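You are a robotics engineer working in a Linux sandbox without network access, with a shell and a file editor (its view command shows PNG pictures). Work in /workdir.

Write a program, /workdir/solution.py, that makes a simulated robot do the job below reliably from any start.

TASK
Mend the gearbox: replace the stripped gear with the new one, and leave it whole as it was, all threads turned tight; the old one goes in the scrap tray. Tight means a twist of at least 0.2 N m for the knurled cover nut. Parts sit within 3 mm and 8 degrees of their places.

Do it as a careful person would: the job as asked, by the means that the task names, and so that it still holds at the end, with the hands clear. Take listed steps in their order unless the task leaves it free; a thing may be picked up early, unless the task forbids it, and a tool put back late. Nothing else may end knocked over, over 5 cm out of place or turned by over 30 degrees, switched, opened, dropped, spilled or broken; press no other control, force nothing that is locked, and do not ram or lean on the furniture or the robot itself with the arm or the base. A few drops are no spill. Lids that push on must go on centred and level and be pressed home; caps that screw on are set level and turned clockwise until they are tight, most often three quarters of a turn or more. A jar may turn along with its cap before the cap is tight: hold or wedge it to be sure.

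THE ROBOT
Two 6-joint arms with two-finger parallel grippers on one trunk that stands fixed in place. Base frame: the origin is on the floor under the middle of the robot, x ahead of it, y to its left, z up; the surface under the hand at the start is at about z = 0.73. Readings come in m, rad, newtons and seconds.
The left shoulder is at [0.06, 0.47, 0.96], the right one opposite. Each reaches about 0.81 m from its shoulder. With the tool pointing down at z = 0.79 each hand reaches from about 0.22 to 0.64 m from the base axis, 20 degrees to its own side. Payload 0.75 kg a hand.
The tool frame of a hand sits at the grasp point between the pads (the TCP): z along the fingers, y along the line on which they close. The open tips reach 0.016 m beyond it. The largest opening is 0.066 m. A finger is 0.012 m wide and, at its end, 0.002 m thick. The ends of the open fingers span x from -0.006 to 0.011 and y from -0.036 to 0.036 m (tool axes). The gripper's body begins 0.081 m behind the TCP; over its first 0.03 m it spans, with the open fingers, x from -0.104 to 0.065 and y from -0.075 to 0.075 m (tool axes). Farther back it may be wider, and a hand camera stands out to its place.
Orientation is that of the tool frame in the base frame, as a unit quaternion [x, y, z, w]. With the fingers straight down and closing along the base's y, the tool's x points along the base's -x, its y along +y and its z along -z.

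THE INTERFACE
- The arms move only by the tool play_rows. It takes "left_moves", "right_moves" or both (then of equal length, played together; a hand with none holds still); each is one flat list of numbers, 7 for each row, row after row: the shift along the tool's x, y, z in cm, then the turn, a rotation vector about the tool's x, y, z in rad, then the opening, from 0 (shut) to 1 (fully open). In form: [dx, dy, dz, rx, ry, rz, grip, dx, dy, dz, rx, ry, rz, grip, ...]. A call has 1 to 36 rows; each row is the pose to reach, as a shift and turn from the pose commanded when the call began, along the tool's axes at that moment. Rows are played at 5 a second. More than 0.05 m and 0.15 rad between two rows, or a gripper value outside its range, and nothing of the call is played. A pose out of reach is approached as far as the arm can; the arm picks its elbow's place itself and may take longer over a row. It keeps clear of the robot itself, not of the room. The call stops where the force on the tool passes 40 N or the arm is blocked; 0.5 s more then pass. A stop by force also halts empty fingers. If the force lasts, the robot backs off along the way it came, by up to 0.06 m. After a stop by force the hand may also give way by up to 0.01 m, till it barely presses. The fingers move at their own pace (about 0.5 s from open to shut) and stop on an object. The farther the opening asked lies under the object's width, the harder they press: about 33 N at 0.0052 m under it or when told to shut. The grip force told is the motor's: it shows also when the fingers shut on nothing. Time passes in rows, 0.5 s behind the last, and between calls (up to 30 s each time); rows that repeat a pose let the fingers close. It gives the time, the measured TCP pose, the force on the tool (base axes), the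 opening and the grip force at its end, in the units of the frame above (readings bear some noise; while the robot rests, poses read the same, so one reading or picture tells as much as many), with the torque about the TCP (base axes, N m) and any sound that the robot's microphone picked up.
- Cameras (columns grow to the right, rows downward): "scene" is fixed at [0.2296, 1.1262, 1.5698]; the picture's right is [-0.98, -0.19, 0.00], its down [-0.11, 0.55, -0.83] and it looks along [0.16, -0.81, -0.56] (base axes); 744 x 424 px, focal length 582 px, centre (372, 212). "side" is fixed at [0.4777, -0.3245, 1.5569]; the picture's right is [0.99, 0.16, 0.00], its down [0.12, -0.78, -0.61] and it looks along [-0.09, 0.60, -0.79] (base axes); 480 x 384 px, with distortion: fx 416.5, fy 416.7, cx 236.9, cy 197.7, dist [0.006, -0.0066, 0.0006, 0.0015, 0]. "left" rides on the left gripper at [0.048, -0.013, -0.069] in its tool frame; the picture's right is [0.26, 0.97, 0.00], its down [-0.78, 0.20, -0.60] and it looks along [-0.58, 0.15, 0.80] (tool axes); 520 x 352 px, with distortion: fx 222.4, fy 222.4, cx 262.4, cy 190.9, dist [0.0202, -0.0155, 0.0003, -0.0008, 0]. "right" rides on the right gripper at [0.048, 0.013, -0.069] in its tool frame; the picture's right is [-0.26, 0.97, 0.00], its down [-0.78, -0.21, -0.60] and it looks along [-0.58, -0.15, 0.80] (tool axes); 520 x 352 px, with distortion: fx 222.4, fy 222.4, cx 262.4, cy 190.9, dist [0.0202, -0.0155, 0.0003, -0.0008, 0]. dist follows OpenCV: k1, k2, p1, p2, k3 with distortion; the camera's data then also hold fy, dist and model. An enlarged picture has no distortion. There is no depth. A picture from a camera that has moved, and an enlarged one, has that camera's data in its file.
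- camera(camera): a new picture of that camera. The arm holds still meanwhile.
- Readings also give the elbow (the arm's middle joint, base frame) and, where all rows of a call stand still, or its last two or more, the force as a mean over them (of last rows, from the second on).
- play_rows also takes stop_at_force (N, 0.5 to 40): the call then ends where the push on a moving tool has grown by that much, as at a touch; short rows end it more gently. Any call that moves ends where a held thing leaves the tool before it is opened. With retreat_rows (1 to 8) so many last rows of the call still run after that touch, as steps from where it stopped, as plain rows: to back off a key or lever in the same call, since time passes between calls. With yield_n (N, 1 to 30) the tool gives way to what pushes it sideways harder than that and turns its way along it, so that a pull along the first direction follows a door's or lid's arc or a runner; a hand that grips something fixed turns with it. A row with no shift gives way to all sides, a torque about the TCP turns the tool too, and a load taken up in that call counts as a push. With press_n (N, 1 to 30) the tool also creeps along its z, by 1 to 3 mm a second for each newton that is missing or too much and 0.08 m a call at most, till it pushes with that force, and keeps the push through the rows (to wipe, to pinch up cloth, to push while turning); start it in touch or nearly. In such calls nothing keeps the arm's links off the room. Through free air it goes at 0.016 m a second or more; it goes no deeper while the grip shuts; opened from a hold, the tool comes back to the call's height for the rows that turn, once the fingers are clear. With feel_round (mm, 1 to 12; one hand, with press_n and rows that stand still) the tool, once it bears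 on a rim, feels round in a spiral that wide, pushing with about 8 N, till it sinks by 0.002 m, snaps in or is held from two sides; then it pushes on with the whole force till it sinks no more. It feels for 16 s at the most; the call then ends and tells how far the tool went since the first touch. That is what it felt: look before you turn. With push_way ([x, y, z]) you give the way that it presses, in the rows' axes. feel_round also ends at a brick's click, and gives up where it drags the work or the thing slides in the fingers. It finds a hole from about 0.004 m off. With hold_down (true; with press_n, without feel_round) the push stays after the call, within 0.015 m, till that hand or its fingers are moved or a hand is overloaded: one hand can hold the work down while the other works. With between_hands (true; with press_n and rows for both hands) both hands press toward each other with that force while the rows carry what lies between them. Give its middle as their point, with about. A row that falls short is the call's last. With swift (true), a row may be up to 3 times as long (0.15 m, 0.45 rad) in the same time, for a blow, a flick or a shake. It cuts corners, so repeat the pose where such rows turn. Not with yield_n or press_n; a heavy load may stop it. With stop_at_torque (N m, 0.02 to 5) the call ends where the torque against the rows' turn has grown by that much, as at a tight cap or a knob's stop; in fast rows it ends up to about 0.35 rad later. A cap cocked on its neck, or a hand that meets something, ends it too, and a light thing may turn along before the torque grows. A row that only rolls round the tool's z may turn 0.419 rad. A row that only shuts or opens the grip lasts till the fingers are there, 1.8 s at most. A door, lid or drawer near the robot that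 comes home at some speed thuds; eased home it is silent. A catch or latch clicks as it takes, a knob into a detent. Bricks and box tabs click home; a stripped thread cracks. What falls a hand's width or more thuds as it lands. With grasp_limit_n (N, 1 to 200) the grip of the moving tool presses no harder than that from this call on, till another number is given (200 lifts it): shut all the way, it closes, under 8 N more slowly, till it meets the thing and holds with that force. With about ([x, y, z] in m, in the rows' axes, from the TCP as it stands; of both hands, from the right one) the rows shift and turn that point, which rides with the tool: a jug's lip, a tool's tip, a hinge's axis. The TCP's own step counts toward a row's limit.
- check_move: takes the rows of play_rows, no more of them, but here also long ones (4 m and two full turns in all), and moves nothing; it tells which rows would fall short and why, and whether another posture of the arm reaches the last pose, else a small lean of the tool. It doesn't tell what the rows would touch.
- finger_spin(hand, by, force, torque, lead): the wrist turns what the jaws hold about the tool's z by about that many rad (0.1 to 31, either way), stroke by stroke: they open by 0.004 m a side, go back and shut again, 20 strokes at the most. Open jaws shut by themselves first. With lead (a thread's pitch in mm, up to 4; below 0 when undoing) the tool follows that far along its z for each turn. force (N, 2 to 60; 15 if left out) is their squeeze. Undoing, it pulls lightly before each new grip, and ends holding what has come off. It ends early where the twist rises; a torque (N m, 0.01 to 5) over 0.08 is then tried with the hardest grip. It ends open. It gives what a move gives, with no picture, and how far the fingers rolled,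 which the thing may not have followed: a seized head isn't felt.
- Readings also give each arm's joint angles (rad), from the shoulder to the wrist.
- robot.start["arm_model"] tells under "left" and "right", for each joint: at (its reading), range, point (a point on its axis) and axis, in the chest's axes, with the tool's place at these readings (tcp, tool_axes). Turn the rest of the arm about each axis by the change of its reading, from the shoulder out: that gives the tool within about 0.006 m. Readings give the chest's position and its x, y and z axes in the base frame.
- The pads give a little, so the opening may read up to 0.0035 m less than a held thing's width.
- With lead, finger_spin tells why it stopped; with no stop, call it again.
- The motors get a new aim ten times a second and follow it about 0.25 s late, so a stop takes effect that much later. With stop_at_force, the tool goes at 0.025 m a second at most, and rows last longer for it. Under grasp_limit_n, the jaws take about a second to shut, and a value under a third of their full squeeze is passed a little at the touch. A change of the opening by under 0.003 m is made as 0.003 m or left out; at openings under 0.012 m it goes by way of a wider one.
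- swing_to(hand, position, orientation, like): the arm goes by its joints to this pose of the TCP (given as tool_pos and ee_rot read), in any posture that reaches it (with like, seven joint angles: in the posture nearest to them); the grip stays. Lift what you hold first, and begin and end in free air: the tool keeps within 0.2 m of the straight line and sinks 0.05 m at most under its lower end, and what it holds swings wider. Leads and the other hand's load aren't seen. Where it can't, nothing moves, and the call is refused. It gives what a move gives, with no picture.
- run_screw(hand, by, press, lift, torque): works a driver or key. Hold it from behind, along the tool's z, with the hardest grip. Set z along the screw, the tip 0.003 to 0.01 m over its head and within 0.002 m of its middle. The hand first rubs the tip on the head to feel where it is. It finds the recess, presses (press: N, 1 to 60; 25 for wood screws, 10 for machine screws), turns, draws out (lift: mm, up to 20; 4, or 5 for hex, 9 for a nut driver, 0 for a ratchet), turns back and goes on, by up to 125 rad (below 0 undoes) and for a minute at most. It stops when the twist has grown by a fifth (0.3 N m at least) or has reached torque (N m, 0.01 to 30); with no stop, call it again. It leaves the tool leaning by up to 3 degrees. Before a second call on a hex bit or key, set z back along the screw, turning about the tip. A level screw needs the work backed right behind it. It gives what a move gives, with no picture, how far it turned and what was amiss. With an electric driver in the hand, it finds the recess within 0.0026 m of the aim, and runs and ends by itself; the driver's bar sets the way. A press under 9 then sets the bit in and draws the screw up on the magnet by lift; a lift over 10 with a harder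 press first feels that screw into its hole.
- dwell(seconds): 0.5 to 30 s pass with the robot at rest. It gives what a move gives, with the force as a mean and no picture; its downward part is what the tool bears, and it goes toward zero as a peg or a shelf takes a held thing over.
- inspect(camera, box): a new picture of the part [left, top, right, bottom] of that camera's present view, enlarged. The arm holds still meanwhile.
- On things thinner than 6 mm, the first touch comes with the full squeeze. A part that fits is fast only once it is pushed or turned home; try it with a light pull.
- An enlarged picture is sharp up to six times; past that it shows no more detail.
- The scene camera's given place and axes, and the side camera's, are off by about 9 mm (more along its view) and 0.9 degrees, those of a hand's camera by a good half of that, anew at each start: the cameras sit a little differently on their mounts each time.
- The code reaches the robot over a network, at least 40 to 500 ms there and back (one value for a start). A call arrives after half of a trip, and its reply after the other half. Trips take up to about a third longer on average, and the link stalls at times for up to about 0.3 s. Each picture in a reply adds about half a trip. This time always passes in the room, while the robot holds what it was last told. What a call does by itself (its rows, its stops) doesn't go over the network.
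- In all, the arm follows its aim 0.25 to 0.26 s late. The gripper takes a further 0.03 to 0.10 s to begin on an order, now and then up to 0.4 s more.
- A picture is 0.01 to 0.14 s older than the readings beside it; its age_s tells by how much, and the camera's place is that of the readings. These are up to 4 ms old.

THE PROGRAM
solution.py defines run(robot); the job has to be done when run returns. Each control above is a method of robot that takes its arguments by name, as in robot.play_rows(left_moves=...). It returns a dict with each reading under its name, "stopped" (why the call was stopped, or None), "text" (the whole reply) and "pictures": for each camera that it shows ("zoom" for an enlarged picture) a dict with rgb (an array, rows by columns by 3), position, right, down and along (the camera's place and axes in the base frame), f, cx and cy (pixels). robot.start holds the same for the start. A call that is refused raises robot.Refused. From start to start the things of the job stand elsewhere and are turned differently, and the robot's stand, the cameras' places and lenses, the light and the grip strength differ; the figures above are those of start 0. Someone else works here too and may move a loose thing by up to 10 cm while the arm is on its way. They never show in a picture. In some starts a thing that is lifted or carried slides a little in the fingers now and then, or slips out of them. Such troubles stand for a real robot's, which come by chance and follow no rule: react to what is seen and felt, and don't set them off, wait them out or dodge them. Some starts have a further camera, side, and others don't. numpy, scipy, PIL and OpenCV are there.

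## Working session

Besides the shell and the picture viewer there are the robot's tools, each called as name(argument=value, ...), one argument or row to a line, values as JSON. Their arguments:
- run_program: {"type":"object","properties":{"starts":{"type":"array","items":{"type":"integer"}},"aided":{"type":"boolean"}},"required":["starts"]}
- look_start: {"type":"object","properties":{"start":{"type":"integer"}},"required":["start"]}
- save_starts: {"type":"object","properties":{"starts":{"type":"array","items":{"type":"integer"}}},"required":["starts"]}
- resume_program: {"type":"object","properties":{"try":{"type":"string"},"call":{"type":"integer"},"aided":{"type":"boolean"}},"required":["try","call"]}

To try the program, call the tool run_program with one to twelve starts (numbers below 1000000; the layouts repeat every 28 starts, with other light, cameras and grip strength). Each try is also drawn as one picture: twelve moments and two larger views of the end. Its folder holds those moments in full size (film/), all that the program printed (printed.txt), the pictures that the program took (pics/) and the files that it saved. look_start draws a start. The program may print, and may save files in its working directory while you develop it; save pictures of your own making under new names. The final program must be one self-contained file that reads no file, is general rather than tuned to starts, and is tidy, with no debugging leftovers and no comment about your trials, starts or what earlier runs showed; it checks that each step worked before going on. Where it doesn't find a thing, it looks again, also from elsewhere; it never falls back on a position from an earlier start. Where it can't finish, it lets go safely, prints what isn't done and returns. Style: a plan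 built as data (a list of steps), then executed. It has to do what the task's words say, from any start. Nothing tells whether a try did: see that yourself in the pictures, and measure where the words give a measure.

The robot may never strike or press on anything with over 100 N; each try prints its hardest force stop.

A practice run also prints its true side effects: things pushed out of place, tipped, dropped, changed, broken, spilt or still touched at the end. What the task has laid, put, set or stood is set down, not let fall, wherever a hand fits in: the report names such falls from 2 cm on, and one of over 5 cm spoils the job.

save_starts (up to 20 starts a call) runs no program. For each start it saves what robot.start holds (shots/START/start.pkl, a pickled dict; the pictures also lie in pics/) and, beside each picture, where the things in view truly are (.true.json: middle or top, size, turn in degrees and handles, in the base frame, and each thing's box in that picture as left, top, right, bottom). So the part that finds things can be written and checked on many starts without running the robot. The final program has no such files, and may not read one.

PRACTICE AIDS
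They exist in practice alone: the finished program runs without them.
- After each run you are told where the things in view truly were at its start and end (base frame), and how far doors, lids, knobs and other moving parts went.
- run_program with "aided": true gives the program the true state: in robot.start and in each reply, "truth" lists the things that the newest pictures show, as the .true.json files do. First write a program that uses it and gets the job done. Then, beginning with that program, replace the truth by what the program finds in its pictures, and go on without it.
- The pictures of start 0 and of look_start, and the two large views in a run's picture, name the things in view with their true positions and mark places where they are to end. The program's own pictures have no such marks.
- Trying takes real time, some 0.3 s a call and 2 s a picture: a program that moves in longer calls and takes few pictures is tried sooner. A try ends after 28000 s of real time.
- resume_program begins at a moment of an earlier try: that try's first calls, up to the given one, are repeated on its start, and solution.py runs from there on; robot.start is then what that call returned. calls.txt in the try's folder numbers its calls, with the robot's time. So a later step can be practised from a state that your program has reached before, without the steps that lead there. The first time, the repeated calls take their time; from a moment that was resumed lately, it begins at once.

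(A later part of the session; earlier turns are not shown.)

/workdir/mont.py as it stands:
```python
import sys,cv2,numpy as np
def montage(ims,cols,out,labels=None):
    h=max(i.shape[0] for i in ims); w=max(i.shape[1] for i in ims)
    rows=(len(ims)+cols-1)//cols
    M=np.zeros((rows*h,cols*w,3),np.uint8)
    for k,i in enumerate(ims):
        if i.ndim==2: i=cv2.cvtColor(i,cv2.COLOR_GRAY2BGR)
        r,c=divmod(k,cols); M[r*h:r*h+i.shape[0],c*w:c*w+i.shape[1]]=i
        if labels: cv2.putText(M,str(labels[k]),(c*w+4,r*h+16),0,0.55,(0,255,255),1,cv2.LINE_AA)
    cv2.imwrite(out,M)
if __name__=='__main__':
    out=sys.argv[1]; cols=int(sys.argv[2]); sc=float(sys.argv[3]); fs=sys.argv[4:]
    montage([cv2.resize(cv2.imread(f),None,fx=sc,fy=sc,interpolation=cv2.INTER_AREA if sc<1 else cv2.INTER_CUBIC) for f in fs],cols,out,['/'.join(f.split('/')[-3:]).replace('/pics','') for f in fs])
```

run_program(
  starts=[155,156,157,158,159,160,161,162],
  aided=true,
)

```text
start 155: the program ran to its end; ended at 925 s after 458 calls; force stops 0; side effects: kd double is still touched; picture: runs/032_start155/film.png
truly, at the start (base frame, m): gearbox housing middle [0.418, 0.322, 0.783], turned -38.0 degrees; gear cover middle [0.418, 0.322, 0.81], turned -38.0 degrees; motor pinion middle [0.389, 0.344, 0.792], turned -38.0 degrees; new gear middle [0.472, 0.061, 0.755], turned 117.0 degrees; output gear middle [0.446, 0.3, 0.792], turned -38.0 degrees; knurled cover nut middle [0.418, 0.322, 0.821], turned -38.0 degrees; stripped gear middle [0.418, 0.322, 0.792], turned -38.0 degrees; scrap top [0.447, -0.044, 0.746], turned -88.0 degrees; scrap tray middle [0.447, -0.044, 0.753], turned -88.0 degrees; grey project board middle [0.428, 0.205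, 0.736], turned -88.0 degrees; servo horn pack middle [0.47, 0.62, 0.738], turned -12.0 degrees; brown mailer right inner wall middle [0.397, 0.716, 0.731], turned to 0.0 degrees (shut 90.0, open 0.0); brown mailer right wall top middle [0.397, 0.75, 0.731], turned to 0.0 degrees (shut 90.0, open 0.0); boxed gyro board middle [0.55, 0.685, 0.738], turned -96.0 degrees; brown mailer right outer wall middle [0.397, 0.785, 0.731], turned to -0.0 degrees (shut 90.0, open 0.0); brown mailer right front ear middle [0.31, 0.795, 0.731], turned to -0.0 degrees (shut 90.0, open 0.0)
truly, at the end (base frame, m): gearbox housing middle [0.418, 0.322, 0.783], turned -37.0 degrees; gear cover middle [0.389, 0.118, 0.746], turned 63.0 degrees; motor pinion middle [0.389, 0.344, 0.792], turned -37.0 degrees; new gear middle [0.31, 0.448, 0.888], turned 122.0 degrees; output gear middle [0.342, 0.238, 0.755], turned 55.0 degrees; knurled cover nut middle [0.327, 0.156, 0.749], turned -42.0 degrees; stripped gear middle [0.447, -0.043, 0.759], turned 98.0 degrees; scrap top [0.447, -0.044, 0.746], turned -88.0 degrees; servo horn pack middle [0.47, 0.62, 0.738], turned -12.0 degrees; brown mailer right inner wall middle [0.397, 0.716, 0.731], turned to 0.0 degrees (shut 90.0, open 0.0); grey project board middle [0.428, 0.205, 0.736], turned -88.0 degrees; brown mailer right wall top middle [0.397, 0.75, 0.731], turned to 0.0 degrees (shut 90.0, open 0.0); boxed gyro board middle [0.55, 0.685, 0.738], turned -96.0 degrees; brown mailer right front ear middle [0.31, 0.795, 0.731], turned to -0.0 degrees (shut 90.0, open 0.0); brown mailer right outer wall middle [0.397, 0.785, 0.731], turned to -0.0 degrees (shut 90.0, open 0.0); brown mailer right back ear middle [0.484, 0.795, 0.731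], turned to 0.0 degrees (shut 90.0, open 0.0)
truly, parts that move: brown mailer right inner wall turns from 90 (shut) to 0 (open) degrees: 0 at the start, 0 to 0 on the way, 0 at the end; brown mailer right wall top turns from 90 (shut) to 0 (open) degrees: 0 at the start, 0 to 0 on the way, 0 at the end; brown mailer right outer wall turns from 90 (shut) to 0 (open) degrees: -0 at the start, -0 to -0 on the way, -0 at the end; brown mailer right front ear turns from 90 (shut) to 0 (open) degrees: -0 at the start, -0 to -0 on the way, -0 at the end; brown mailer right back ear turns from 90 (shut) to 0 (open) degrees: 0 at the start, 0 to 0 on the way, 0 at the end; brown mailer right lid wing turns from 90 (shut) to 0 (open) degrees: 0 at the start, 0 to 0 on the way, 0 at the end
[305] DROP to [ 41. -93.  14.] tilt 136
[305] Trouble: dropped on purpose
[435] Trouble: the new gear finds no rest at the height of the board
[447] Trouble: the new gear finds no rest at the height of the board
[449] Trouble: a move was refused: row 16 steps farther than a row can; nothing moved
[450] Trouble: a move was refused: row 16 steps farther than a row can; nothing moved
[451] Trouble: a move was refused: row 16 steps farther than a row can; nothing moved
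[452] Trouble: a move was refused: row 16 steps farther than a row can; nothing moved
[453] Trouble: a move was refused: row 16 steps farther than a row can; nothing moved
[453] RESULT a move was refused: row 16 steps farther than a row can; nothing moved [-162.   36.  146.] 28
[453] The gearbox is mended.

start 156: the program ran to its end; ended at 1821 s after 1017 calls; force stops 0; side effects: kd double is still touched; picture: runs/032_start156/film.png
truly, at the start (base frame, m): gearbox housing middle [0.357, -0.054, 0.783], turned -140.0 degrees; gear cover middle [0.357, -0.054, 0.81], turned -140.0 degrees; motor pinion middle [0.385, -0.031, 0.792], turned -140.0 degrees; new gear middle [0.438, -0.209, 0.755], turned 12.0 degrees; output gear middle [0.33, -0.078, 0.792], turned -140.0 degrees; knurled cover nut middle [0.357, -0.054, 0.821], turned -140.0 degrees; stripped gear middle [0.357, -0.054, 0.792], turned -140.0 degrees; scrap top [0.411, -0.317, 0.746], turned -91.0 degrees; scrap tray middle [0.411, -0.317, 0.753], turned -91.0 degrees; grey project board middle [0.406, -0.067, 0.736], turned -91.0 degrees
truly, at the end (base frame, m): gearbox housing middle [0.356, -0.053, 0.783], turned -138.0 degrees; gear cover middle [0.441, -0.127, 0.746], turned -150.0 degrees; motor pinion middle [0.382, -0.029, 0.792], turned -138.0 degrees; new gear middle [0.276, -0.328, 0.793], turned 56.0 degrees; output gear middle [0.294, -0.244, 0.755], turned 99.0 degrees; knurled cover nut middle [0.357, -0.205, 0.749], turned -163.0 degrees; stripped gear middle [0.418, -0.311, 0.759], turned 128.0 degrees; scrap top [0.411, -0.317, 0.746], turned -91.0 degrees; scrap tray middle [0.411, -0.317, 0.753], turned -91.0 degrees; grey project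 board middle [0.406, -0.067, 0.736], turned -91.0 degrees; servo horn pack middle [0.42, 0.47, 0.738], turned -12.0 degrees; brown mailer right inner wall middle [0.347, 0.566, 0.731], turned to 0.0 degrees (shut 90.0, open 0.0); brown mailer right wall top middle [0.347, 0.6, 0.731], turned to 0.0 degrees (shut 90.0, open 0.0); brown mailer right outer wall middle [0.347, 0.635, 0.731], turned to -0.0 degrees (shut 90.0, open 0.0); brown mailer right front ear middle [0.26, 0.645, 0.731], turned to -0.0 degrees (shut 90.0, open 0.0); boxed gyro board middle [0.5, 0.535, 0.738], turned -96.0 degrees
truly, parts that move: brown mailer right inner wall turns from 90 (shut) to 0 (open) degrees: 0 at the start, 0 to 0 on the way, 0 at the end; brown mailer right wall top turns from 90 (shut) to 0 (open) degrees: 0 at the start, 0 to 0 on the way, 0 at the end; brown mailer right outer wall turns from 90 (shut) to 0 (open) degrees: -0 at the start, -0 to -0 on the way, -0 at the end; brown mailer right front ear turns from 90 (shut) to 0 (open) degrees: -0 at the start, -0 to -0 on the way, -0 at the end; brown mailer right back ear turns from 90 (shut) to 0 (open) degrees: 0 at the start, 0 to 0 on the way, 0 at the end
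[265] DROP to [-13.  77.  14.] tilt 134
[265] Trouble: dropped on purpose
[398] Trouble: the new gear finds no rest at the height of the board
[451] RESULT None [-3. -1. 50.] 0
[499] DROP to [ 2. 73. 14.] tilt 136
[499] Trouble: dropped on purpose
[584] Trouble: the new gear is not where it was
[667] Trouble: the new gear is not where it was
[749] Trouble: the new gear is not where it was
[833] Trouble: the new gear is not where it was
[1007] Trouble: the new gear finds no rest at the height of the board
[1013] Trouble: the new gear is not in the fingers as it should be
[1017] Trouble: the new gear is not in the fingers as it should be
[1017] RESULT the new gear is not in the fingers as it should be [248. 153.  51.] 13
[1017] The gearbox is mended.

start 157: the program ran to its end; ended at 1013 s after 547 calls; force stops 0; side effects: kd double is still touched; picture: runs/032_start157/film.png
truly, at the start (base frame, m): gearbox housing middle [0.449, 0.092, 0.783], turned -121.0 degrees; gear cover middle [0.449, 0.092, 0.81], turned -121.0 degrees; motor pinion middle [0.467, 0.123, 0.792], turned -121.0 degrees; new gear middle [0.354, -0.044, 0.755], turned -86.0 degrees; output gear middle [0.43, 0.061, 0.792], turned -121.0 degrees; knurled cover nut middle [0.449, 0.092, 0.821], turned -121.0 degrees; stripped gear middle [0.449, 0.092, 0.792], turned -121.0 degrees; scrap top [0.416, -0.145, 0.746], turned -86.0 degrees; scrap tray middle [0.416, -0.145, 0.753], turned -86.0 degrees; grey project board middle [0.388, 0.104, 0.736], turned -86.0 degrees; servo horn pack middle [0.42, 0.52, 0.738], turned -12.0 degrees; gearbox leaflet middle [0.744, -0.04, 0.863], turned -103.0 degrees
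truly, at the end (base frame, m): gearbox housing middle [0.448, 0.092, 0.783], turned -121.0 degrees; gear cover middle [0.352, 0.229, 0.746], turned -148.0 degrees; motor pinion middle [0.467, 0.123, 0.792], turned -121.0 degrees; new gear middle [0.31, -0.15, 0.8], turned 8.0 degrees; output gear middle [0.306, 0.307, 0.755], turned -126.0 degrees; knurled cover nut middle [0.407, 0.336, 0.749], turned -59.0 degrees; stripped gear middle [0.416, -0.145, 0.759], turned 103.0 degrees; scrap top [0.417, -0.145, 0.746], turned -86.0 degrees; scrap tray middle [0.417, -0.145, 0.753], turned -86.0 degrees; grey project board middle [0.388, 0.104, 0.736], turned -86.0 degrees; servo horn pack middle [0.42, 0.52, 0.738], turned -12.0 degrees; brown mailer right inner wall middle [0.347, 0.616, 0.731], turned to 0.0 degrees (shut 90.0, open 0.0); brown mailer right wall top middle [0.347, 0.65, 0.731], turned to 0.0 degrees (shut 90.0, open 0.0); boxed gyro board middle [0.5, 0.585, 0.738], turned -96.0 degrees; brown mailer right outer wall middle [0.347, 0.685, 0.731], turned to -0.0 degrees (shut 90.0, open 0.0); brown mailer right front ear middle [0.26, 0.695, 0.731], turned to -0.0 degrees (shut 90.0, open 0.0)
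truly, parts that move: brown mailer right inner wall turns from 90 (shut) to 0 (open) degrees: 0 at the start, 0 to 0 on the way, 0 at the end; brown mailer right wall top turns from 90 (shut) to 0 (open) degrees: 0 at the start, 0 to 0 on the way, 0 at the end; brown mailer right outer wall turns from 90 (shut) to 0 (open) degrees: -0 at the start, -0 to -0 on the way, -0 at the end; brown mailer right front ear turns from 90 (shut) to 0 (open) degrees: -0 at the start, -0 to -0 on the way, -0 at the end; brown mailer right back ear turns from 90 (shut) to 0 (open) degrees: 0 at the start, 0 to 0 on the way, 0 at the end; brown mailer right lid wing turns from 90 (shut) to 0 (open) degrees: 0 at the start, 0 to 0 on the way, 0 at the end
[275] DROP to [180.  -5.  13.] tilt 0
[296] DROP to [118.  -2.  14.] tilt 136
[296] Trouble: dropped on purpose
[424] Trouble: the right hand stopped: stopped in row 8 (right hand): the held thing left the tool; the commanded po
[524] Trouble: the new gear finds no rest at the height of the board
[531] Trouble: the new gear is not in the fingers as it should be
[535] Trouble: the new gear is not in the fingers as it should be
[539] Trouble: the new gear is not in the fingers as it should be
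[543] Trouble: the new gear is not in the fingers as it should be
[547] Trouble: the new gear is not in the fingers as it should be
[547] RESULT the new gear is not in the fingers as it should be [283.   8.  58.] 19
[547] The gearbox is mended.

start 158: the program ran to its end; ended at 780 s after 381 calls; force stops 0; side effects: none; picture: runs/032_start158/film.png
truly, at the start (base frame, m): gearbox housing middle [0.421, 0.267, 0.783], turned -128.0 degrees; gear cover middle [0.421, 0.267, 0.81], turned -128.0 degrees; motor pinion middle [0.443, 0.295, 0.792], turned -128.0 degrees; new gear middle [0.449, 0.059, 0.755], turned 15.0 degrees; output gear middle [0.398, 0.239, 0.792], turned -128.0 degrees; knurled cover nut middle [0.421, 0.267, 0.821], turned -128.0 degrees; stripped gear middle [0.421, 0.267, 0.792], turned -128.0 degrees; scrap top [0.354, 0.038, 0.746], turned -3.0 degrees; scrap tray middle [0.354, 0.038, 0.753], turned -3.0 degrees; grey project board middle [0.385, 0.164, 0.736], turned -92.0 degrees; servo horn pack middle [0.42, 0.62, 0.738], turned -12.0 degrees; boxed gyro board middle [0.5, 0.685, 0.738], turned -96.0 degrees; brown mailer right inner wall middle [0.347, 0.716, 0.731], turned to 0.0 degrees (shut 90.0, open 0.0); brown mailer right wall top middle [0.347, 0.75, 0.731], turned to 0.0 degrees (shut 90.0, open 0.0)
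truly, at the end (base frame, m): gearbox housing middle [0.421, 0.267, 0.783], turned -128.0 degrees; gear cover middle [0.389, 0.425, 0.746], turned 179.0 degrees; motor pinion middle [0.443, 0.295, 0.792], turned -128.0 degrees; new gear middle [0.306, -0.072, 0.756], turned 116.0 degrees; output gear middle [0.304, 0.308, 0.755], turned -129.0 degrees; knurled cover nut middle [0.301, 0.146, 0.749], turned -121.0 degrees; stripped gear middle [0.357, 0.036, 0.759], turned -145.0 degrees; scrap top [0.354, 0.038, 0.746], turned -3.0 degrees; scrap tray middle [0.354, 0.038, 0.753], turned -3.0 degrees; grey project board middle [0.385, 0.164, 0.736], turned -92.0 degrees; servo horn pack middle [0.42, 0.62, 0.738], turned -12.0 degrees; brown mailer right inner wall middle [0.347, 0.716, 0.731], turned to 0.0 degrees (shut 90.0, open 0.0)
truly, parts that move: brown mailer right inner wall turns from 90 (shut) to 0 (open) degrees: 0 at the start, 0 to 0 on the way, 0 at the end; brown mailer right wall top turns from 90 (shut) to 0 (open) degrees: 0 at the start, 0 to 0 on the way, 0 at the end; brown mailer right outer wall turns from 90 (shut) to 0 (open) degrees: -0 at the start, -0 to -0 on the way, -0 at the end; brown mailer right back ear turns from 90 (shut) to 0 (open) degrees: 0 at the start, 0 to 0 on the way, 0 at the end
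[245] DROP to [39. 86. 14.] tilt 136
[245] Trouble: dropped on purpose
[338] Trouble: the right hand stopped: out of reach
[346] Trouble: the right hand stopped: out of reach
[354] Trouble: the right hand stopped: out of reach
[360] Trouble: the right hand stopped: out of reach
[368] Trouble: the right hand stopped: out of reach
[375] Trouble: the right hand stopped: out of reach
[381] Trouble: the right hand stopped: out of reach
[381] RESULT the right hand stopped: out of reach [342. 124.  14.] 136
[381] The gearbox is mended.

start 159: the program ran to its end; ended at 1397 s after 707 calls; force stops 0; side effects: kd housing is still touched; picture: runs/032_start159/film.png
truly, at the start (base frame, m): gearbox housing middle [0.377, 0.237, 0.783], turned -111.0 degrees; gear cover middle [0.377, 0.237, 0.81], turned -111.0 degrees; motor pinion middle [0.39, 0.271, 0.792], turned -111.0 degrees; new gear middle [0.39, 0.032, 0.755], turned 110.0 degrees; output gear middle [0.364, 0.204, 0.792], turned -111.0 degrees; knurled cover nut middle [0.377, 0.237, 0.821], turned -111.0 degrees; stripped gear middle [0.377, 0.237, 0.792], turned -111.0 degrees; scrap top [0.362, -0.1, 0.746], turned -88.0 degrees; scrap tray middle [0.362, -0.1, 0.753], turned -88.0 degrees; grey project board middle [0.342, 0.149, 0.736], turned -88.0 degrees; servo horn pack middle [0.37, 0.62, 0.738], turned -12.0 degrees; gearbox leaflet middle [0.669, 0.175, 0.863], turned -89.0 degrees; boxed gyro board middle [0.45, 0.685, 0.738], turned -96.0 degrees
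truly, at the end (base frame, m): gearbox housing middle [0.377, 0.237, 0.783], turned -111.0 degrees; gear cover middle [0.305, 0.028, 0.746], turned 92.0 degrees; motor pinion middle [0.39, 0.271, 0.792], turned -122.0 degrees; new gear middle [0.453, 0.153, 0.756], turned -134.0 degrees; output gear middle [0.289, 0.331, 0.755], turned -126.0 degrees; knurled cover nut middle [0.366, 0.417, 0.749], turned -43.0 degrees; stripped gear middle [0.371, -0.091, 0.759], turned 14.0 degrees; scrap top [0.362, -0.1, 0.746], turned -88.0 degrees; grey project board middle [0.342, 0.149, 0.736], turned -88.0 degrees; gearbox leaflet middle [0.669, 0.175, 0.863], turned -89.0 degrees; scrap tray middle [0.362, -0.1, 0.753], turned -88.0 degrees; red plug middle [0.484, -0.56, 0.735], turned 90.0 degrees; servo horn pack middle [0.37, 0.62, 0.738], turned -12.0 degrees
truly, parts that move: brown mailer right inner wall turns from 90 (shut) to 0 (open) degrees: 0 at the start, 0 to 0 on the way, 0 at the end; brown mailer right wall top turns from 90 (shut) to 0 (open) degrees: 0 at the start, 0 to 0 on the way, 0 at the end; brown mailer right outer wall turns from 90 (shut) to 0 (open) degrees: -0 at the start, -0 to -0 on the way, -0 at the end; brown mailer right back ear turns from 90 (shut) to 0 (open) degrees: 0 at the start, 0 to 0 on the way, 0 at the end
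[245] DROP to [142. 120.  13.] tilt 0
[266] DROP to [ 52. 100.  14.] tilt 136
[266] Trouble: dropped on purpose
[327] Trouble: the new gear is not where it was
[391] Trouble: the new gear is not where it was
[456] Trouble: the new gear is not where it was
[520] Trouble: the new gear is not where it was
[585] Trouble: the new gear is not where it was
[648] Trouble: the new gear is not where it was
[707] Trouble: the new gear is not where it was
[707] RESULT the new gear is not where it was [ 54. 102.  14.] 136
[707] The gearbox is mended.

start 160: the program ran to its end; ended at 1372 s after 756 calls; force stops 0; side effects: none; picture: runs/032_start160/film.png
truly, at the start (base frame, m): gearbox housing middle [0.351, 0.11, 0.783], turned -130.0 degrees; gear cover middle [0.351, 0.11, 0.81], turned -130.0 degrees; motor pinion middle [0.374, 0.138, 0.792], turned -130.0 degrees; new gear middle [0.407, -0.018, 0.755], turned 77.0 degrees; output gear middle [0.328, 0.083, 0.792], turned -130.0 degrees; knurled cover nut middle [0.351, 0.11, 0.821], turned -130.0 degrees; stripped gear middle [0.351, 0.11, 0.792], turned -130.0 degrees; scrap top [0.441, -0.127, 0.746], turned -91.0 degrees; grey project board middle [0.388, 0.023, 0.736], turned -90.0 degrees; scrap tray middle [0.441, -0.127, 0.753], turned -91.0 degrees; servo horn pack middle [0.42, 0.52, 0.738], turned -12.0 degrees; boxed gyro board middle [0.5, 0.585, 0.738], turned -96.0 degrees; gearbox leaflet middle [0.728, 0.03, 0.863], turned -92.0 degrees; brown mailer right inner wall middle [0.347, 0.616, 0.731], turned to 0.0 degrees (shut 90.0, open 0.0); brown mailer right wall top middle [0.347, 0.65, 0.731], turned to 0.0 degrees (shut 90.0, open 0.0)
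truly, at the end (base frame, m): gearbox housing middle [0.352, 0.111, 0.783], turned -130.0 degrees; gear cover middle [0.485, 0.253, 0.746], turned 89.0 degrees; motor pinion middle [0.375, 0.138, 0.792], turned -130.0 degrees; new gear middle [0.412, 0.036, 0.756], turned -114.0 degrees; output gear middle [0.302, 0.27, 0.755], turned -85.0 degrees; knurled cover nut middle [0.424, 0.291, 0.749], turned -91.0 degrees; stripped gear middle [0.444, -0.126, 0.759], turned -114.0 degrees; scrap top [0.441, -0.127, 0.746], turned -91.0 degrees; grey project board middle [0.388, 0.023, 0.736], turned -90.0 degrees; scrap tray middle [0.441, -0.127, 0.753], turned -91.0 degrees; gearbox leaflet middle [0.728, 0.03, 0.863], turned -92.0 degrees; servo horn pack middle [0.42, 0.52, 0.738], turned -12.0 degrees
truly, parts that move: brown mailer right inner wall turns from 90 (shut) to 0 (open) degrees: 0 at the start, 0 to 0 on the way, 0 at the end; brown mailer right wall top turns from 90 (shut) to 0 (open) degrees: 0 at the start, 0 to 0 on the way, 0 at the end; brown mailer right outer wall turns from 90 (shut) to 0 (open) degrees: -0 at the start, -0 to -0 on the way, -0 at the end; brown mailer right front ear turns from 90 (shut) to 0 (open) degrees: -0 at the start, -0 to -0 on the way, -0 at the end; brown mailer right back ear turns from 90 (shut) to 0 (open) degrees: 0 at the start, 0 to 0 on the way, 0 at the end
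[271] DROP to [23. 95. 14.] tilt 136
[271] Trouble: dropped on purpose
[377] Trouble: something keeps the fingers from the new gear
[382] Trouble: the new gear is not where it was
[474] Trouble: the new gear is not where it was
[558] Trouble: the new gear is not where it was
[642] Trouble: the new gear is not where it was
[751] Trouble: something keeps the fingers from the new gear
[756] Trouble: the new gear is not where it was
[756] RESULT the new gear is not where it was [21. 96. 14.] 136
[756] The gearbox is mended.

start 161: the program ran to its end; ended at 1337 s after 730 calls; force stops 0; side effects: none; picture: runs/032_start161/film.png
truly, at the start (base frame, m): gearbox housing middle [0.368, 0.136, 0.783], turned -98.0 degrees; gear cover middle [0.368, 0.136, 0.81], turned -98.0 degrees; motor pinion middle [0.373, 0.172, 0.792], turned -98.0 degrees; new gear middle [0.356, -0.063, 0.755], turned 133.0 degrees; output gear middle [0.362, 0.1, 0.792], turned -98.0 degrees; knurled cover nut middle [0.368, 0.136, 0.821], turned -98.0 degrees; stripped gear middle [0.368, 0.136, 0.792], turned -98.0 degrees; scrap top [0.378, -0.243, 0.746], turned -91.0 degrees; grey project board middle [0.371, 0.007, 0.736], turned -91.0 degrees; scrap tray middle [0.378, -0.243, 0.753], turned -91.0 degrees; gearbox leaflet middle [0.698, 0.104, 0.863], turned -104.0 degrees; servo horn pack middle [0.42, 0.52, 0.738], turned -12.0 degrees
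truly, at the end (base frame, m): gearbox housing middle [0.368, 0.135, 0.783], turned -98.0 degrees; gear cover middle [0.346, 0.29, 0.746], turned -177.0 degrees; motor pinion middle [0.374, 0.171, 0.792], turned -98.0 degrees; new gear middle [0.35, 0.009, 0.756], turned 160.0 degrees; output gear middle [0.469, 0.112, 0.755], turned 85.0 degrees; knurled cover nut middle [0.446, 0.272, 0.749], turned -87.0 degrees; stripped gear middle [0.376, -0.249, 0.759], turned -45.0 degrees; scrap top [0.379, -0.243, 0.746], turned -91.0 degrees; grey project board middle [0.371, 0.007, 0.736], turned -91.0 degrees; gearbox leaflet middle [0.698, 0.104, 0.863], turned -104.0 degrees; scrap tray middle [0.379, -0.243, 0.753], turned -91.0 degrees; servo horn pack middle [0.42, 0.52, 0.738], turned -12.0 degrees
truly, parts that move: brown mailer right inner wall turns from 90 (shut) to 0 (open) degrees: 0 at the start, 0 to 0 on the way, 0 at the end; brown mailer right wall top turns from 90 (shut) to 0 (open) degrees: 0 at the start, 0 to 0 on the way, 0 at the end; brown mailer right outer wall turns from 90 (shut) to 0 (open) degrees: -0 at the start, -0 to -0 on the way, -0 at the end; brown mailer right front ear turns from 90 (shut) to 0 (open) degrees: -0 at the start, -0 to -0 on the way, -0 at the end; brown mailer right back ear turns from 90 (shut) to 0 (open) degrees: 0 at the start, 0 to 0 on the way, 0 at the end
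[292] DROP to [129.   2.  14.] tilt 136
[292] Trouble: dropped on purpose
[394] Trouble: the new gear is not where it was
[503] Trouble: the left hand cannot reach [0.407 0.119 0.876]
[506] Trouble: the new gear is not where it was
[614] Trouble: the left hand cannot reach [0.408 0.125 0.876]
[617] Trouble: the new gear is not where it was
[727] Trouble: the left hand cannot reach [0.409 0.128 0.876]
[730] Trouble: the new gear is not where it was
[730] RESULT the new gear is not where it was [129.   1.  14.] 136
[730] The gearbox is mended.

start 162: the program ran to its end; ended at 1726 s after 859 calls; force stops 0; side effects: kd double is still touched; picture: runs/032_start162/film.png
truly, at the start (base frame, m): gearbox housing middle [0.402, 0.206, 0.783], turned -89.0 degrees; gear cover middle [0.402, 0.206, 0.81], turned -89.0 degrees; motor pinion middle [0.401, 0.242, 0.792], turned -89.0 degrees; new gear middle [0.382, 0.05, 0.755], turned 79.0 degrees; output gear middle [0.403, 0.17, 0.792], turned -89.0 degrees; knurled cover nut middle [0.402, 0.206, 0.821], turned -89.0 degrees; stripped gear middle [0.402, 0.206, 0.792], turned -89.0 degrees; scrap top [0.33, -0.125, 0.746], turned -92.0 degrees; scrap tray middle [0.33, -0.125, 0.753], turned -92.0 degrees; grey project board middle [0.327, 0.125, 0.736], turned -92.0 degrees; servo horn pack middle [0.37, 0.62, 0.738], turned -12.0 degrees; gearbox leaflet middle [0.676, 0.183, 0.863], turned -81.0 degrees; boxed gyro board middle [0.45, 0.685, 0.738], turned -96.0 degrees; brown mailer right inner wall middle [0.297, 0.716, 0.731], turned to 0.0 degrees (shut 90.0, open 0.0)
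truly, at the end (base frame, m): gearbox housing middle [0.403, 0.205, 0.783], turned -89.0 degrees; gear cover middle [0.299, 0.026, 0.746], turned 116.0 degrees; motor pinion middle [0.402, 0.241, 0.792], turned -89.0 degrees; new gear middle [0.404, 0.017, 0.77], turned -133.0 degrees; output gear middle [0.301, 0.329, 0.755], turned 47.0 degrees; knurled cover nut middle [0.361, 0.388, 0.749], turned -67.0 degrees; stripped gear middle [0.329, -0.126, 0.759], turned -150.0 degrees; scrap top [0.33, -0.126, 0.746], turned -92.0 degrees; grey project board middle [0.328, 0.125, 0.736], turned -92.0 degrees; scrap tray middle [0.33, -0.126, 0.753], turned -92.0 degrees; gearbox leaflet middle [0.676, 0.183, 0.863], turned -81.0 degrees; red plug middle [0.484, -0.56, 0.735], turned 90.0 degrees; yellow plug middle [0.476, -0.616, 0.735], turned 90.0 degrees; blue plug middle [0.467, -0.672, 0.735], turned 90.0 degrees
truly, parts that move: brown mailer right inner wall turns from 90 (shut) to 0 (open) degrees: 0 at the start, 0 to 0 on the way, 0 at the end; brown mailer right wall top turns from 90 (shut) to 0 (open) degrees: 0 at the start, 0 to 0 on the way, 0 at the end; brown mailer right outer wall turns from 90 (shut) to 0 (open) degrees: -0 at the start, -0 to -0 on the way, -0 at the end; brown mailer right back ear turns from 90 (shut) to 0 (open) degrees: 0 at the start, 0 to 0 on the way, 0 at the end
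[235] Trouble: the left hand stopped: stopped in row 8 (left hand): the held thing left the tool; the commanded pose
[293] DROP to [ 80. -16.  77.] tilt 0
[293] Trouble: dropped on purpose
[364] Trouble: not found: new gear
[438] Trouble: not found: new gear
[513] Trouble: not found: new gear
[585] Trouble: not found: new gear
[657] Trouble: not found: new gear
[712] Trouble: the new gear is not where it was
[859] Trouble: the new gear finds no rest at the height of the board
[859] RESULT the new gear finds no rest at the height of the board [183. -19.  28.] 52
[859] The gearbox is mended.
```

```bash
cd /workdir; cat lg.sh; for s in 155 156 157 158 159 160 161 162; do echo "== $s"; awk '/DROP/{f=1} f' runs/032_start$s/log.txt | grep -E 'DROP|TUMBLED|GRASP|STOP|closed| grip |PRINT' | cut -c1-150 | head -14; done
```

```text
#!/bin/bash
# lg.sh run from to [exclude-regex]
awk -F'[][]' -v a=$2 -v b=$3 '$2>=a && $2<=b' /workdir/runs/$1/log.txt | grep -v "${4:-truth\|lean\|SNAP}" | sed 's/  */ /g' | cut -c1-120
== 155
[305] DROP [0.396 0.222 0.756] 136
[305] PRINT Trouble: dropped on purpose
[380] TUMBLED True board [390.2 212.  765.4] yaw -145.2 tilt 44.3 true tilt 136 | [0.396, 0.222, 0.756] 136
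[380] GRASP new gear left [393.2 216.3 773.5] yaw -124.5 tilt 0.0
[393]  closed 50.7 at [ 4.7 -0.9  8. ] tiltxy [-44.3  -0.3]
[396]  grip [5.2 0.1 8.1] tiltxy [-44.4  -0.3]
[396] STOP board [467.9 459.  765.5] yaw -118.0 tilt 44.0
[400]  grip [5.2 0.1 8.2] tiltxy [-44.4  -0.3]
[411] TUMBLED True board [464.4 462.2 767. ] yaw -108.0 tilt 44.5 true tilt 136 | [0.47, 0.468, 0.756] 136
[411] GRASP new gear left [468.8 468.  774.6] yaw 52.9 tilt 36.0
[421]  closed 50.7 at [-1.2 -0.6 10.6] tiltxy [80.4 -0.2]
[424]  grip [-1.7  0.  10.6] tiltxy [80.3  0.2]
[424] STOP board [453.5 440.6 762.7] yaw 162.5 tilt 54.0
[429]  grip [-1.7  0.1 10.7] tiltxy [80.3 -0. ]
== 156
[265] DROP [ 0.414 -0.107  0.756] 134
[265] PRINT Trouble: dropped on purpose
[338] TUMBLED True board [ 415.2 -100.7  764.7] yaw 56.9 tilt 45.2 true tilt 135 | [0.414, -0.107, 0.756] 134
[338] GRASP new gear right [ 415.1 -101.   772.9] yaw -113.3 tilt 0.0
[356]  closed 50.3 at [-0.7  1.   8.1] tiltxy [45.2 -0.2]
[359]  grip [-0.8 -0.1  7.8] tiltxy [45.1  0.8]
[359] STOP board [ 454.7 -208.9  765.5] yaw 130.1 tilt 44.0
[363]  grip [-0.8 -0.1  7.8] tiltxy [45.   0.8]
[375] TUMBLED True board [ 455.  -203.   761.8] yaw 108.2 tilt 44.8 true tilt 135 | [0.46, -0.213, 0.756] 134
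[375] GRASP new gear right [ 460.5 -211.6  767.5] yaw 122.5 tilt 28.0
[385]  closed 50.7 at [6.7 0.7 8.6] tiltxy [-72.9   0.1]
[388]  grip [ 6.3 -0.2  8.6] tiltxy [-72.7   2. ]
[388] STOP board [324.2 131.5 762.7] yaw 0.6 tilt 54.0
[392]  grip [ 6.1 -0.3  8.7] tiltxy [-72.5   1.8]
== 157
[275] DROP [ 0.353 -0.055  0.755] 0
[275] GRASP new gear left [353.4 -55.4 778.5] yaw 130.0 tilt 10.0
[287]  closed 13.0 at [ 6.6  0.5 35.2] tiltxy [-9.9 -0.1]
[290]  grip [ 8.4  0.1 34.9] tiltxy [-9.7 -0.1]
[290] STOP seat [449.   97.3 779. ] yaw -60.5 tilt 0.0
[296] DROP [ 0.387 -0.003  0.756] 136
[296] PRINT Trouble: dropped on purpose
[374] TUMBLED True board [382.4  -4.1 765.9] yaw -128.3 tilt 44.2 true tilt 136 | [0.387, -0.003, 0.756] 136
[374] GRASP new gear right [385.6   0.1 774.1] yaw -128.2 tilt 0.0
[393]  closed 50.8 at [4.5 1.6 7.2] tiltxy [-44.3   0.1]
[396]  grip [ 4.1 -0.2  7.3] tiltxy [-44.5   1. ]
[396] STOP board [312.  -48.4 765.5] yaw 173.9 tilt 44.0
[400]  grip [ 4.1 -0.2  7.6] tiltxy [-44.8   1.1]
[413] TUMBLED True board [312.7 -46.4 764.1] yaw 152.1 tilt 44.7 true tilt 135 | [0.32, -0.057, 0.756] 136
== 158
[245] DROP [0.465 0.183 0.756] 136
[245] PRINT Trouble: dropped on purpose
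[302] TUMBLED True board [474.8 179.3 765.2] yaw -48.3 tilt 44.0 true tilt 136 | [0.465, 0.183, 0.756] 136
[302] GRASP new gear left [472.9 180.4 773.6] yaw 151.3 tilt 10.0
[312]  closed 50.8 at [-0.  -0.1  8.2] tiltxy [54.2  0.2]
[315]  grip [-0.9  0.1  9.3] tiltxy [55.5 -0.5]
[315] STOP board [315.2 -75.3 765.5] yaw -55.6 tilt 44.0
[319]  grip [-1.   0.1  9.3] tiltxy [55.4 -0.5]
[333] TUMBLED True board [311.5 -79.2 771.2] yaw -55.8 tilt 44.5 true tilt 136 | [0.306, -0.072, 0.756] 136
[333] GRASP new gear right [303.1 -73.4 776.9] yaw -34.4 tilt 28.0
[338] PRINT Trouble: the right hand stopped: out of reach
[338] GRASP new gear right [303.1 -77.4 774.4] yaw -34.1 tilt 28.0
[346] PRINT Trouble: the right hand stopped: out of reach
[346] GRASP new gear right [303.9 -76.9 774.3] yaw -34.5 tilt 28.0
== 159
[245] DROP [0.44  0.062 0.755] 0
[245] GRASP new gear left [437.7  60.9 777.4] yaw 25.0 tilt 0.0
[257]  closed 13.0 at [ 2.6 -0.2 34.6] tiltxy [-0.  -0.1]
[260]  grip [ 2.7  0.1 34.6] tiltxy [-0.1 -0. ]
[260] STOP seat [377.1 236.8 779. ] yaw -80.5 tilt 0.0
[266] DROP [0.452 0.153 0.756] 136
[266] PRINT Trouble: dropped on purpose
[318] TUMBLED True board [388.4 189.4 767.6] yaw -1.5 tilt 76.9 true tilt 77 | [0.452, 0.153, 0.756] 136
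[318] GRASP new gear left [399.  185.5 777.1] yaw 159.4 tilt 28.0
[327] PRINT Trouble: the new gear is not where it was
[382] TUMBLED True board [388.4 185.3 767.3] yaw 15.7 tilt 73.2 true tilt 73 | [0.452, 0.153, 0.756] 136
[382] GRASP new gear left [398.9 181.4 777. ] yaw 159.5 tilt 28.0
[391] PRINT Trouble: the new gear is not where it was
[447] TUMBLED True board [389.9 189.8 766.8] yaw -12.5 tilt 73.2 true tilt 73 | [0.452, 0.153, 0.756] 136
== 160
[271] DROP [0.411 0.036 0.756] 136
[271] PRINT Trouble: dropped on purpose
[354] TUMBLED True board [367.9  88.1 768. ] yaw -28.3 tilt 75.2 true tilt 75 | [0.411, 0.036, 0.756] 136
[354] GRASP new gear left [374.3  82.9 779.5] yaw 141.0 tilt 10.0
[377] PRINT Trouble: something keeps the fingers from the new gear
[377] GRASP new gear left [367.3  81.2 781.4] yaw 141.1 tilt 20.0
[382] PRINT Trouble: the new gear is not where it was
[471] TUMBLED True board [360.8  76.2 765.6] yaw 5.4 tilt 73.4 true tilt 73 | [0.411, 0.035, 0.756] 136
[471] GRASP new gear left [362.7  74.7 777.9] yaw 140.8 tilt 20.0
[474] PRINT Trouble: the new gear is not where it was
[555] TUMBLED True board [366.1  83.  764.7] yaw -41.6 tilt 73.4 true tilt 73 | [0.411, 0.035, 0.756] 136
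[555] GRASP new gear left [368.   81.4 777. ] yaw 140.8 tilt 20.0
[558] PRINT Trouble: the new gear is not where it was
[639] TUMBLED True board [368.8  87.6 765.7] yaw -41.2 tilt 73.4 true tilt 73 | [0.411, 0.035, 0.756] 136
== 161
[292] DROP [0.35  0.009 0.756] 136
[292] PRINT Trouble: dropped on purpose
[390] TUMBLED True board [397.6 100.4 765.8] yaw 6.0 tilt 67.6 true tilt 68 | [0.35, 0.009, 0.756] 136
[390] GRASP new gear left [398.8 100.2 778.3] yaw -9.3 tilt 0.0
[394] PRINT Trouble: the new gear is not where it was
[499] TUMBLED True board [399.5 128.1 767.2] yaw 21.8 tilt 74.2 true tilt 74 | [0.35, 0.009, 0.756] 136
[499] GRASP new gear left [410.6 126.2 776.8] yaw 170.6 tilt 28.0
[503] PRINT Trouble: the left hand cannot reach [0.407 0.119 0.876]
[503] GRASP new gear left [402.1 120.2 780.1] yaw 170.2 tilt 10.0
[506] PRINT Trouble: the new gear is not where it was
[610] TUMBLED True board [401.4 133.3 765.9] yaw 18.7 tilt 71.6 true tilt 72 | [0.35, 0.009, 0.756] 136
[610] GRASP new gear left [412.4 131.4 775.7] yaw 170.3 tilt 28.0
[614] PRINT Trouble: the left hand cannot reach [0.408 0.125 0.876]
[614] GRASP new gear left [402.8 125.9 779.5] yaw 170.3 tilt 10.0
== 162
[293] DROP [0.394 0.132 0.819] 0
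[293] PRINT Trouble: dropped on purpose
[364] TUMBLED False None [392.7 133.4 841. ] yaw -145.2 tilt 0.1 true tilt 0 | [0.394, 0.132, 0.819] 0
[364] PRINT Trouble: not found: new gear
[438] TUMBLED False None [392.7 133.4 841. ] yaw -145.2 tilt 0.1 true tilt 0 | [0.394, 0.132, 0.819] 0
[438] PRINT Trouble: not found: new gear
[513] TUMBLED False None [392.7 133.4 841. ] yaw -145.2 tilt 0.1 true tilt 0 | [0.394, 0.132, 0.819] 0
[513] PRINT Trouble: not found: new gear
[585] TUMBLED False None [392.7 133.4 841. ] yaw -145.2 tilt 0.1 true tilt 0 | [0.394, 0.132, 0.819] 0
[585] PRINT Trouble: not found: new gear
[657] TUMBLED False None [392.7 133.4 841. ] yaw -145.2 tilt 0.1 true tilt 0 | [0.394, 0.132, 0.819] 0
[657] PRINT Trouble: not found: new gear
[706] TUMBLED True shaft [392.8 133.4 778. ] yaw 4.5 tilt 0.0 true tilt 0 | [0.394, 0.132, 0.819] 0
[706] GRASP new gear left [395.3 133.6 813.4] yaw -175.5 tilt 0.0
```

```bash
cd /workdir && ./lg.sh 032_start155 424 450; ./lg.sh 032_start156 388 420;  ./lg.sh 032_start157 413 430
```

```text
[424] fit new gear q=0.68 [462.2 461.9 782.2] yaw -109.5 tilt 44.1
[424] grip [-1.7 0. 10.6] tiltxy [80.3 0.2]
[424] STOP board [453.5 440.6 762.7] yaw 162.5 tilt 54.0
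[429] fit new gear q=0.72 [453.5 439.7 783.2] yaw 161.1 tilt 54.2
[429] grip [-1.7 0.1 10.7] tiltxy [80.3 -0. ]
[430] carry z 30.7 err [-0.2 -0.7 0.5] tilt 54.0 gap 50.7
[431] carry z 23.7 err [-0.1 -0.4 -0. ] tilt 54.0 gap 50.7
[432] carry z 19.7 err [ 0.3 -0.2 -0.1] tilt 54.0 gap 50.7
[433] carry z 16.7 err [-0.2 0.1 1.3] tilt 53.9 gap 50.7
[434] carry z 13.7 err [1.7 0.1 2.4] tilt 54.4 gap 50.7
[435] carry z 10.7 err [ 1.4 -0.4 1.5] tilt 54.4 gap 50.7
[435] PRINT Trouble: the new gear finds no rest at the height of the board
[436] STOP board [309.2 456.1 762.7] yaw -107.6 tilt 54.0
[440] fit new gear q=0.15 [310.7 455.9 780.8] yaw -127.4 tilt 51.8
[441] fit new gear q=0.84 [310.5 457.1 783.3] yaw -100.5 tilt 33.0
[441] grip [-1.2 0. 10.2] tiltxy [78.6 0.8]
[442] carry z 30.7 err [ 1. -0.5 -0.4] tilt 53.8 gap 50.7
[443] carry z 23.7 err [-0.5 -0.5 0.6] tilt 53.9 gap 50.7
[444] carry z 19.7 err [1.8 0.3 0.3] tilt 54.1 gap 50.7
[445] carry z 16.7 err [-0.2 0.3 1.6] tilt 54.1 gap 50.7
[446] carry z 13.7 err [0.5 0.5 1.5] tilt 54.1 gap 50.7
[447] carry z 10.7 err [0.9 0.5 0.5] tilt 54.1 gap 50.7
[447] PRINT Trouble: the new gear finds no rest at the height of the board
[448] STOP board [466.5 80.8 762.7] yaw -17.2 tilt 54.0
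[449] PRINT Trouble: a move was refused: row 16 steps farther than a row can; nothing moved
[450] STOP board [466.5 80.8 762.7] yaw -17.0 tilt 54.0
[450] PRINT Trouble: a move was refused: row 16 steps farther than a row can; nothing moved
[388] fit new gear q=0.89 [ 461.2 -205.9 789.4] yaw 147.4 tilt 45.2
[388] grip [ 6.3 -0.2 8.6] tiltxy [-72.7 2. ]
[388] STOP board [324.2 131.5 762.7] yaw 0.6 tilt 54.0
[392] fit new gear q=0.81 [323.7 133.7 790.6] yaw 1.3 tilt 54.1
[392] grip [ 6.1 -0.3 8.7] tiltxy [-72.5 1.8]
[393] carry z 30.7 err [-0.4 -0.5 -2.5] tilt 54.2 gap 50.7
[394] carry z 23.7 err [-0.3 -1. -0.5] tilt 54.1 gap 50.7
[395] carry z 19.7 err [-0.1 -1.2 -0.4] tilt 54.1 gap 50.7
[396] carry z 16.7 err [-0.8 -0.1 -1.3] tilt 54.2 gap 50.7
[397] carry z 13.7 err [-0.8 -1. -2. ] tilt 54.3 gap 50.7
[398] carry z 10.7 err [-0. 0.4 1.6] tilt 53.8 gap 50.7
[398] PRINT Trouble: the new gear finds no rest at the height of the board
[399] STOP board [ 293.7 -328.9 762.7] yaw 90.2 tilt 54.0
[404] fit new gear q=0.39 [ 288.5 -329.9 780.3] yaw 94.7 tilt 56.3
[405] fit new gear q=0.82 [ 288.6 -330.3 779.6] yaw 93.6 tilt 57.5
[405] grip [ 7.6 -0.2 9.9] tiltxy [-68.7 0.6]
[406] carry z 30.7 err [-0.3 -0.7 -0.8] tilt 54.2 gap 50.7
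[407] carry z 23.7 err [-1.5 0.4 -0.4] tilt 54.2 gap 50.7
[408] carry z 19.7 err [-0.9 -0.8 -0. ] tilt 54.0 gap 50.7
[416] fit housing q=0.00 [359.4 -49.2 742. ] yaw -138.4 tilt 0.0
[417] fit new gear q=0.82 [ 278.3 -330.4 738.9] yaw -3.6 tilt 1.8
[417] TUMBLED True board [ 278.3 -330.4 742. ] yaw -3.6 tilt 0.0 true tilt 0 | [0.278, -0.337, 0.755] 0
[417] GRASP new gear right [ 279.7 -328.3 777.4] yaw -123.6 tilt 0.0
[419] fit new gear q=0.82 [ 278.7 -335.7 739.1] yaw -4.7 tilt 1.6
[413] fit new gear q=0.79 [312.7 -46.4 764.1] yaw 152.1 tilt 44.7
[413] TUMBLED True board [312.7 -46.4 764.1] yaw 152.1 tilt 44.7 true tilt 135 | [0.32, -0.057, 0.756] 136
[413] GRASP new gear right [321.8 -51. 769.8] yaw 153.0 tilt 28.0
[415] fit new gear q=0.82 [309.4 -52.4 760.6] yaw 153.7 tilt 44.6
[419] fit new gear q=0.83 [309.4 -52.3 761. ] yaw 174.5 tilt 44.3
[420] settled [-0.1 -0.5 0.1]
[421] settled [-0.7 -0.2 -0.6]
[422] closed 50.8 at [6.4 0.1 9.1] tiltxy [-72.6 0. ]
[423] carry z 29.0 err [ 0.2 -0.8 -3. ] tilt 135.4 gap 50.8
[424] !! {'stopped': 'stopped in row 8 (right hand): the held thing left the tool; the commanded pose is now the measure
[424] PRINT Trouble: the right hand stopped: stopped in row 8 (right hand): the held thing left the tool; the commanded 
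[430] fit wide q=0.00 [0. 0. 0.] yaw 0.0 tilt 0.0
```

```bash
cd /workdir && for s in 155 156 157 158 159 160 161 162; do echo "== $s"; awk '/DROP/{f=1} f' runs/032_start$s/log.txt | grep -B1 -E 'TUMBLED True' | grep fit | awk '{printf "%s %s t%s, ", $1,$5,$NF}'; echo; done
```

```text
== 155
[380] q=0.84 t44.3, [411] q=0.83 t44.5, 
== 156
[338] q=0.73 t45.2, [375] q=0.87 t44.8, [417] q=0.82 t1.8, [575] q=0.86 t44.6, [660] q=0.87 t44.4, [742] q=0.79 t44.8, [828] q=0.76 t69.0, [918] q=0.82 t44.2, [953] q=0.84 t43.3, [983] q=0.85 t43.5, 
== 157
[374] q=0.72 t44.2, [413] q=0.79 t44.7, [502] q=0.80 t44.6, 
== 158
[302] q=0.73 t44.0, [333] q=0.87 t44.5, 
== 159
[318] q=0.51 t76.9, [382] q=0.62 t73.2, [447] q=0.62 t73.2, [511] q=0.62 t73.0, [576] q=0.62 t73.3, [639] q=0.62 t73.4, [698] q=0.63 t73.4, 
== 160
[354] q=0.63 t75.2, [471] q=0.62 t73.4, [555] q=0.62 t73.4, [639] q=0.62 t73.4, [726] q=0.62 t73.2, 
== 161
[390] q=0.63 t67.6, [499] q=0.63 t74.2, [610] q=0.62 t71.6, [723] q=0.62 t72.4, 
== 162
[706] q=0.75 t0.4, [772] q=0.81 t45.2, [800] q=0.81 t43.0, [831] q=0.88 t44.3, 
```

```bash
cd /workdir && ./lg.sh 032_start156 572 586; ./lg.sh 032_start156 820 835; grep '^\[338\]' runs/032_start158/log.txt | grep '!!' | cut -c1-700; ls runs/032_start156/ | grep -E 'fit_(57|58)'
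```

```text
[574] fit housing q=0.89 [354.7 -55. 742.4] yaw -139.3 tilt 0.1
[575] fit new gear q=0.86 [ 392.4 -108.9 764.2] yaw 106.0 tilt 44.6
[575] TUMBLED True board [ 392.4 -108.9 764.2] yaw 106.0 tilt 44.6 true tilt 135 | [0.4, -0.114, 0.756] 136
[575] GRASP new gear right [ 396.8 -114.7 771.7] yaw -52.9 tilt 36.0
[578] fit new gear q=0.71 [400.3 -70.9 755.9] yaw 125.8 tilt 43.6
[584] fit new gear q=0.15 [397.3 -73. 756.3] yaw 110.7 tilt 42.5
[584] PRINT Trouble: the new gear is not where it was
[821] fit wide q=0.00 [0. 0. 0.] yaw 0.0 tilt 0.0
[824] fit housing q=0.90 [354.8 -54.5 741.9] yaw -139.2 tilt 0.1
[825] fit new gear q=0.25 [ 400.2 -104.4 766.7] yaw -22.6 tilt 58.5
[827] fit housing q=0.88 [353.3 -56.6 742.2] yaw -138.4 tilt 0.1
[828] fit new gear q=0.76 [404.2 -6.5 766.5] yaw 60.0 tilt 69.0
[828] TUMBLED True board [404.2 -6.5 766.5] yaw 60.0 tilt 69.0 true tilt 69 | [0.404, -0.111, 0.756] 136
[828] GRASP new gear left [406.6 -4.4 779.2] yaw 41.4 tilt 10.0
[833] fit new gear q=0.15 [402.7 -19.4 771.4] yaw 23.4 tilt 68.9
[833] PRINT Trouble: the new gear is not where it was
[338] !! {'right hand out of reach, approached as far as the arm can': "row 4 (row 4: the arm would meet the robot's body; short by 0.004 m and 0.0 rad)"}
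fit_571_wide.jpg
fit_574_housing.jpg
fit_575_new.jpg
fit_578_new.jpg
fit_584_new.jpg
fit_589_housing.jpg
```

```bash
cd /workdir && python3 mont.py v/a.png 3 0.62 runs/032_start156/fit_{575,578,584,825,828}_new.jpg runs/032_start160/fit_354_new.jpg
```

```text
(no output)
```

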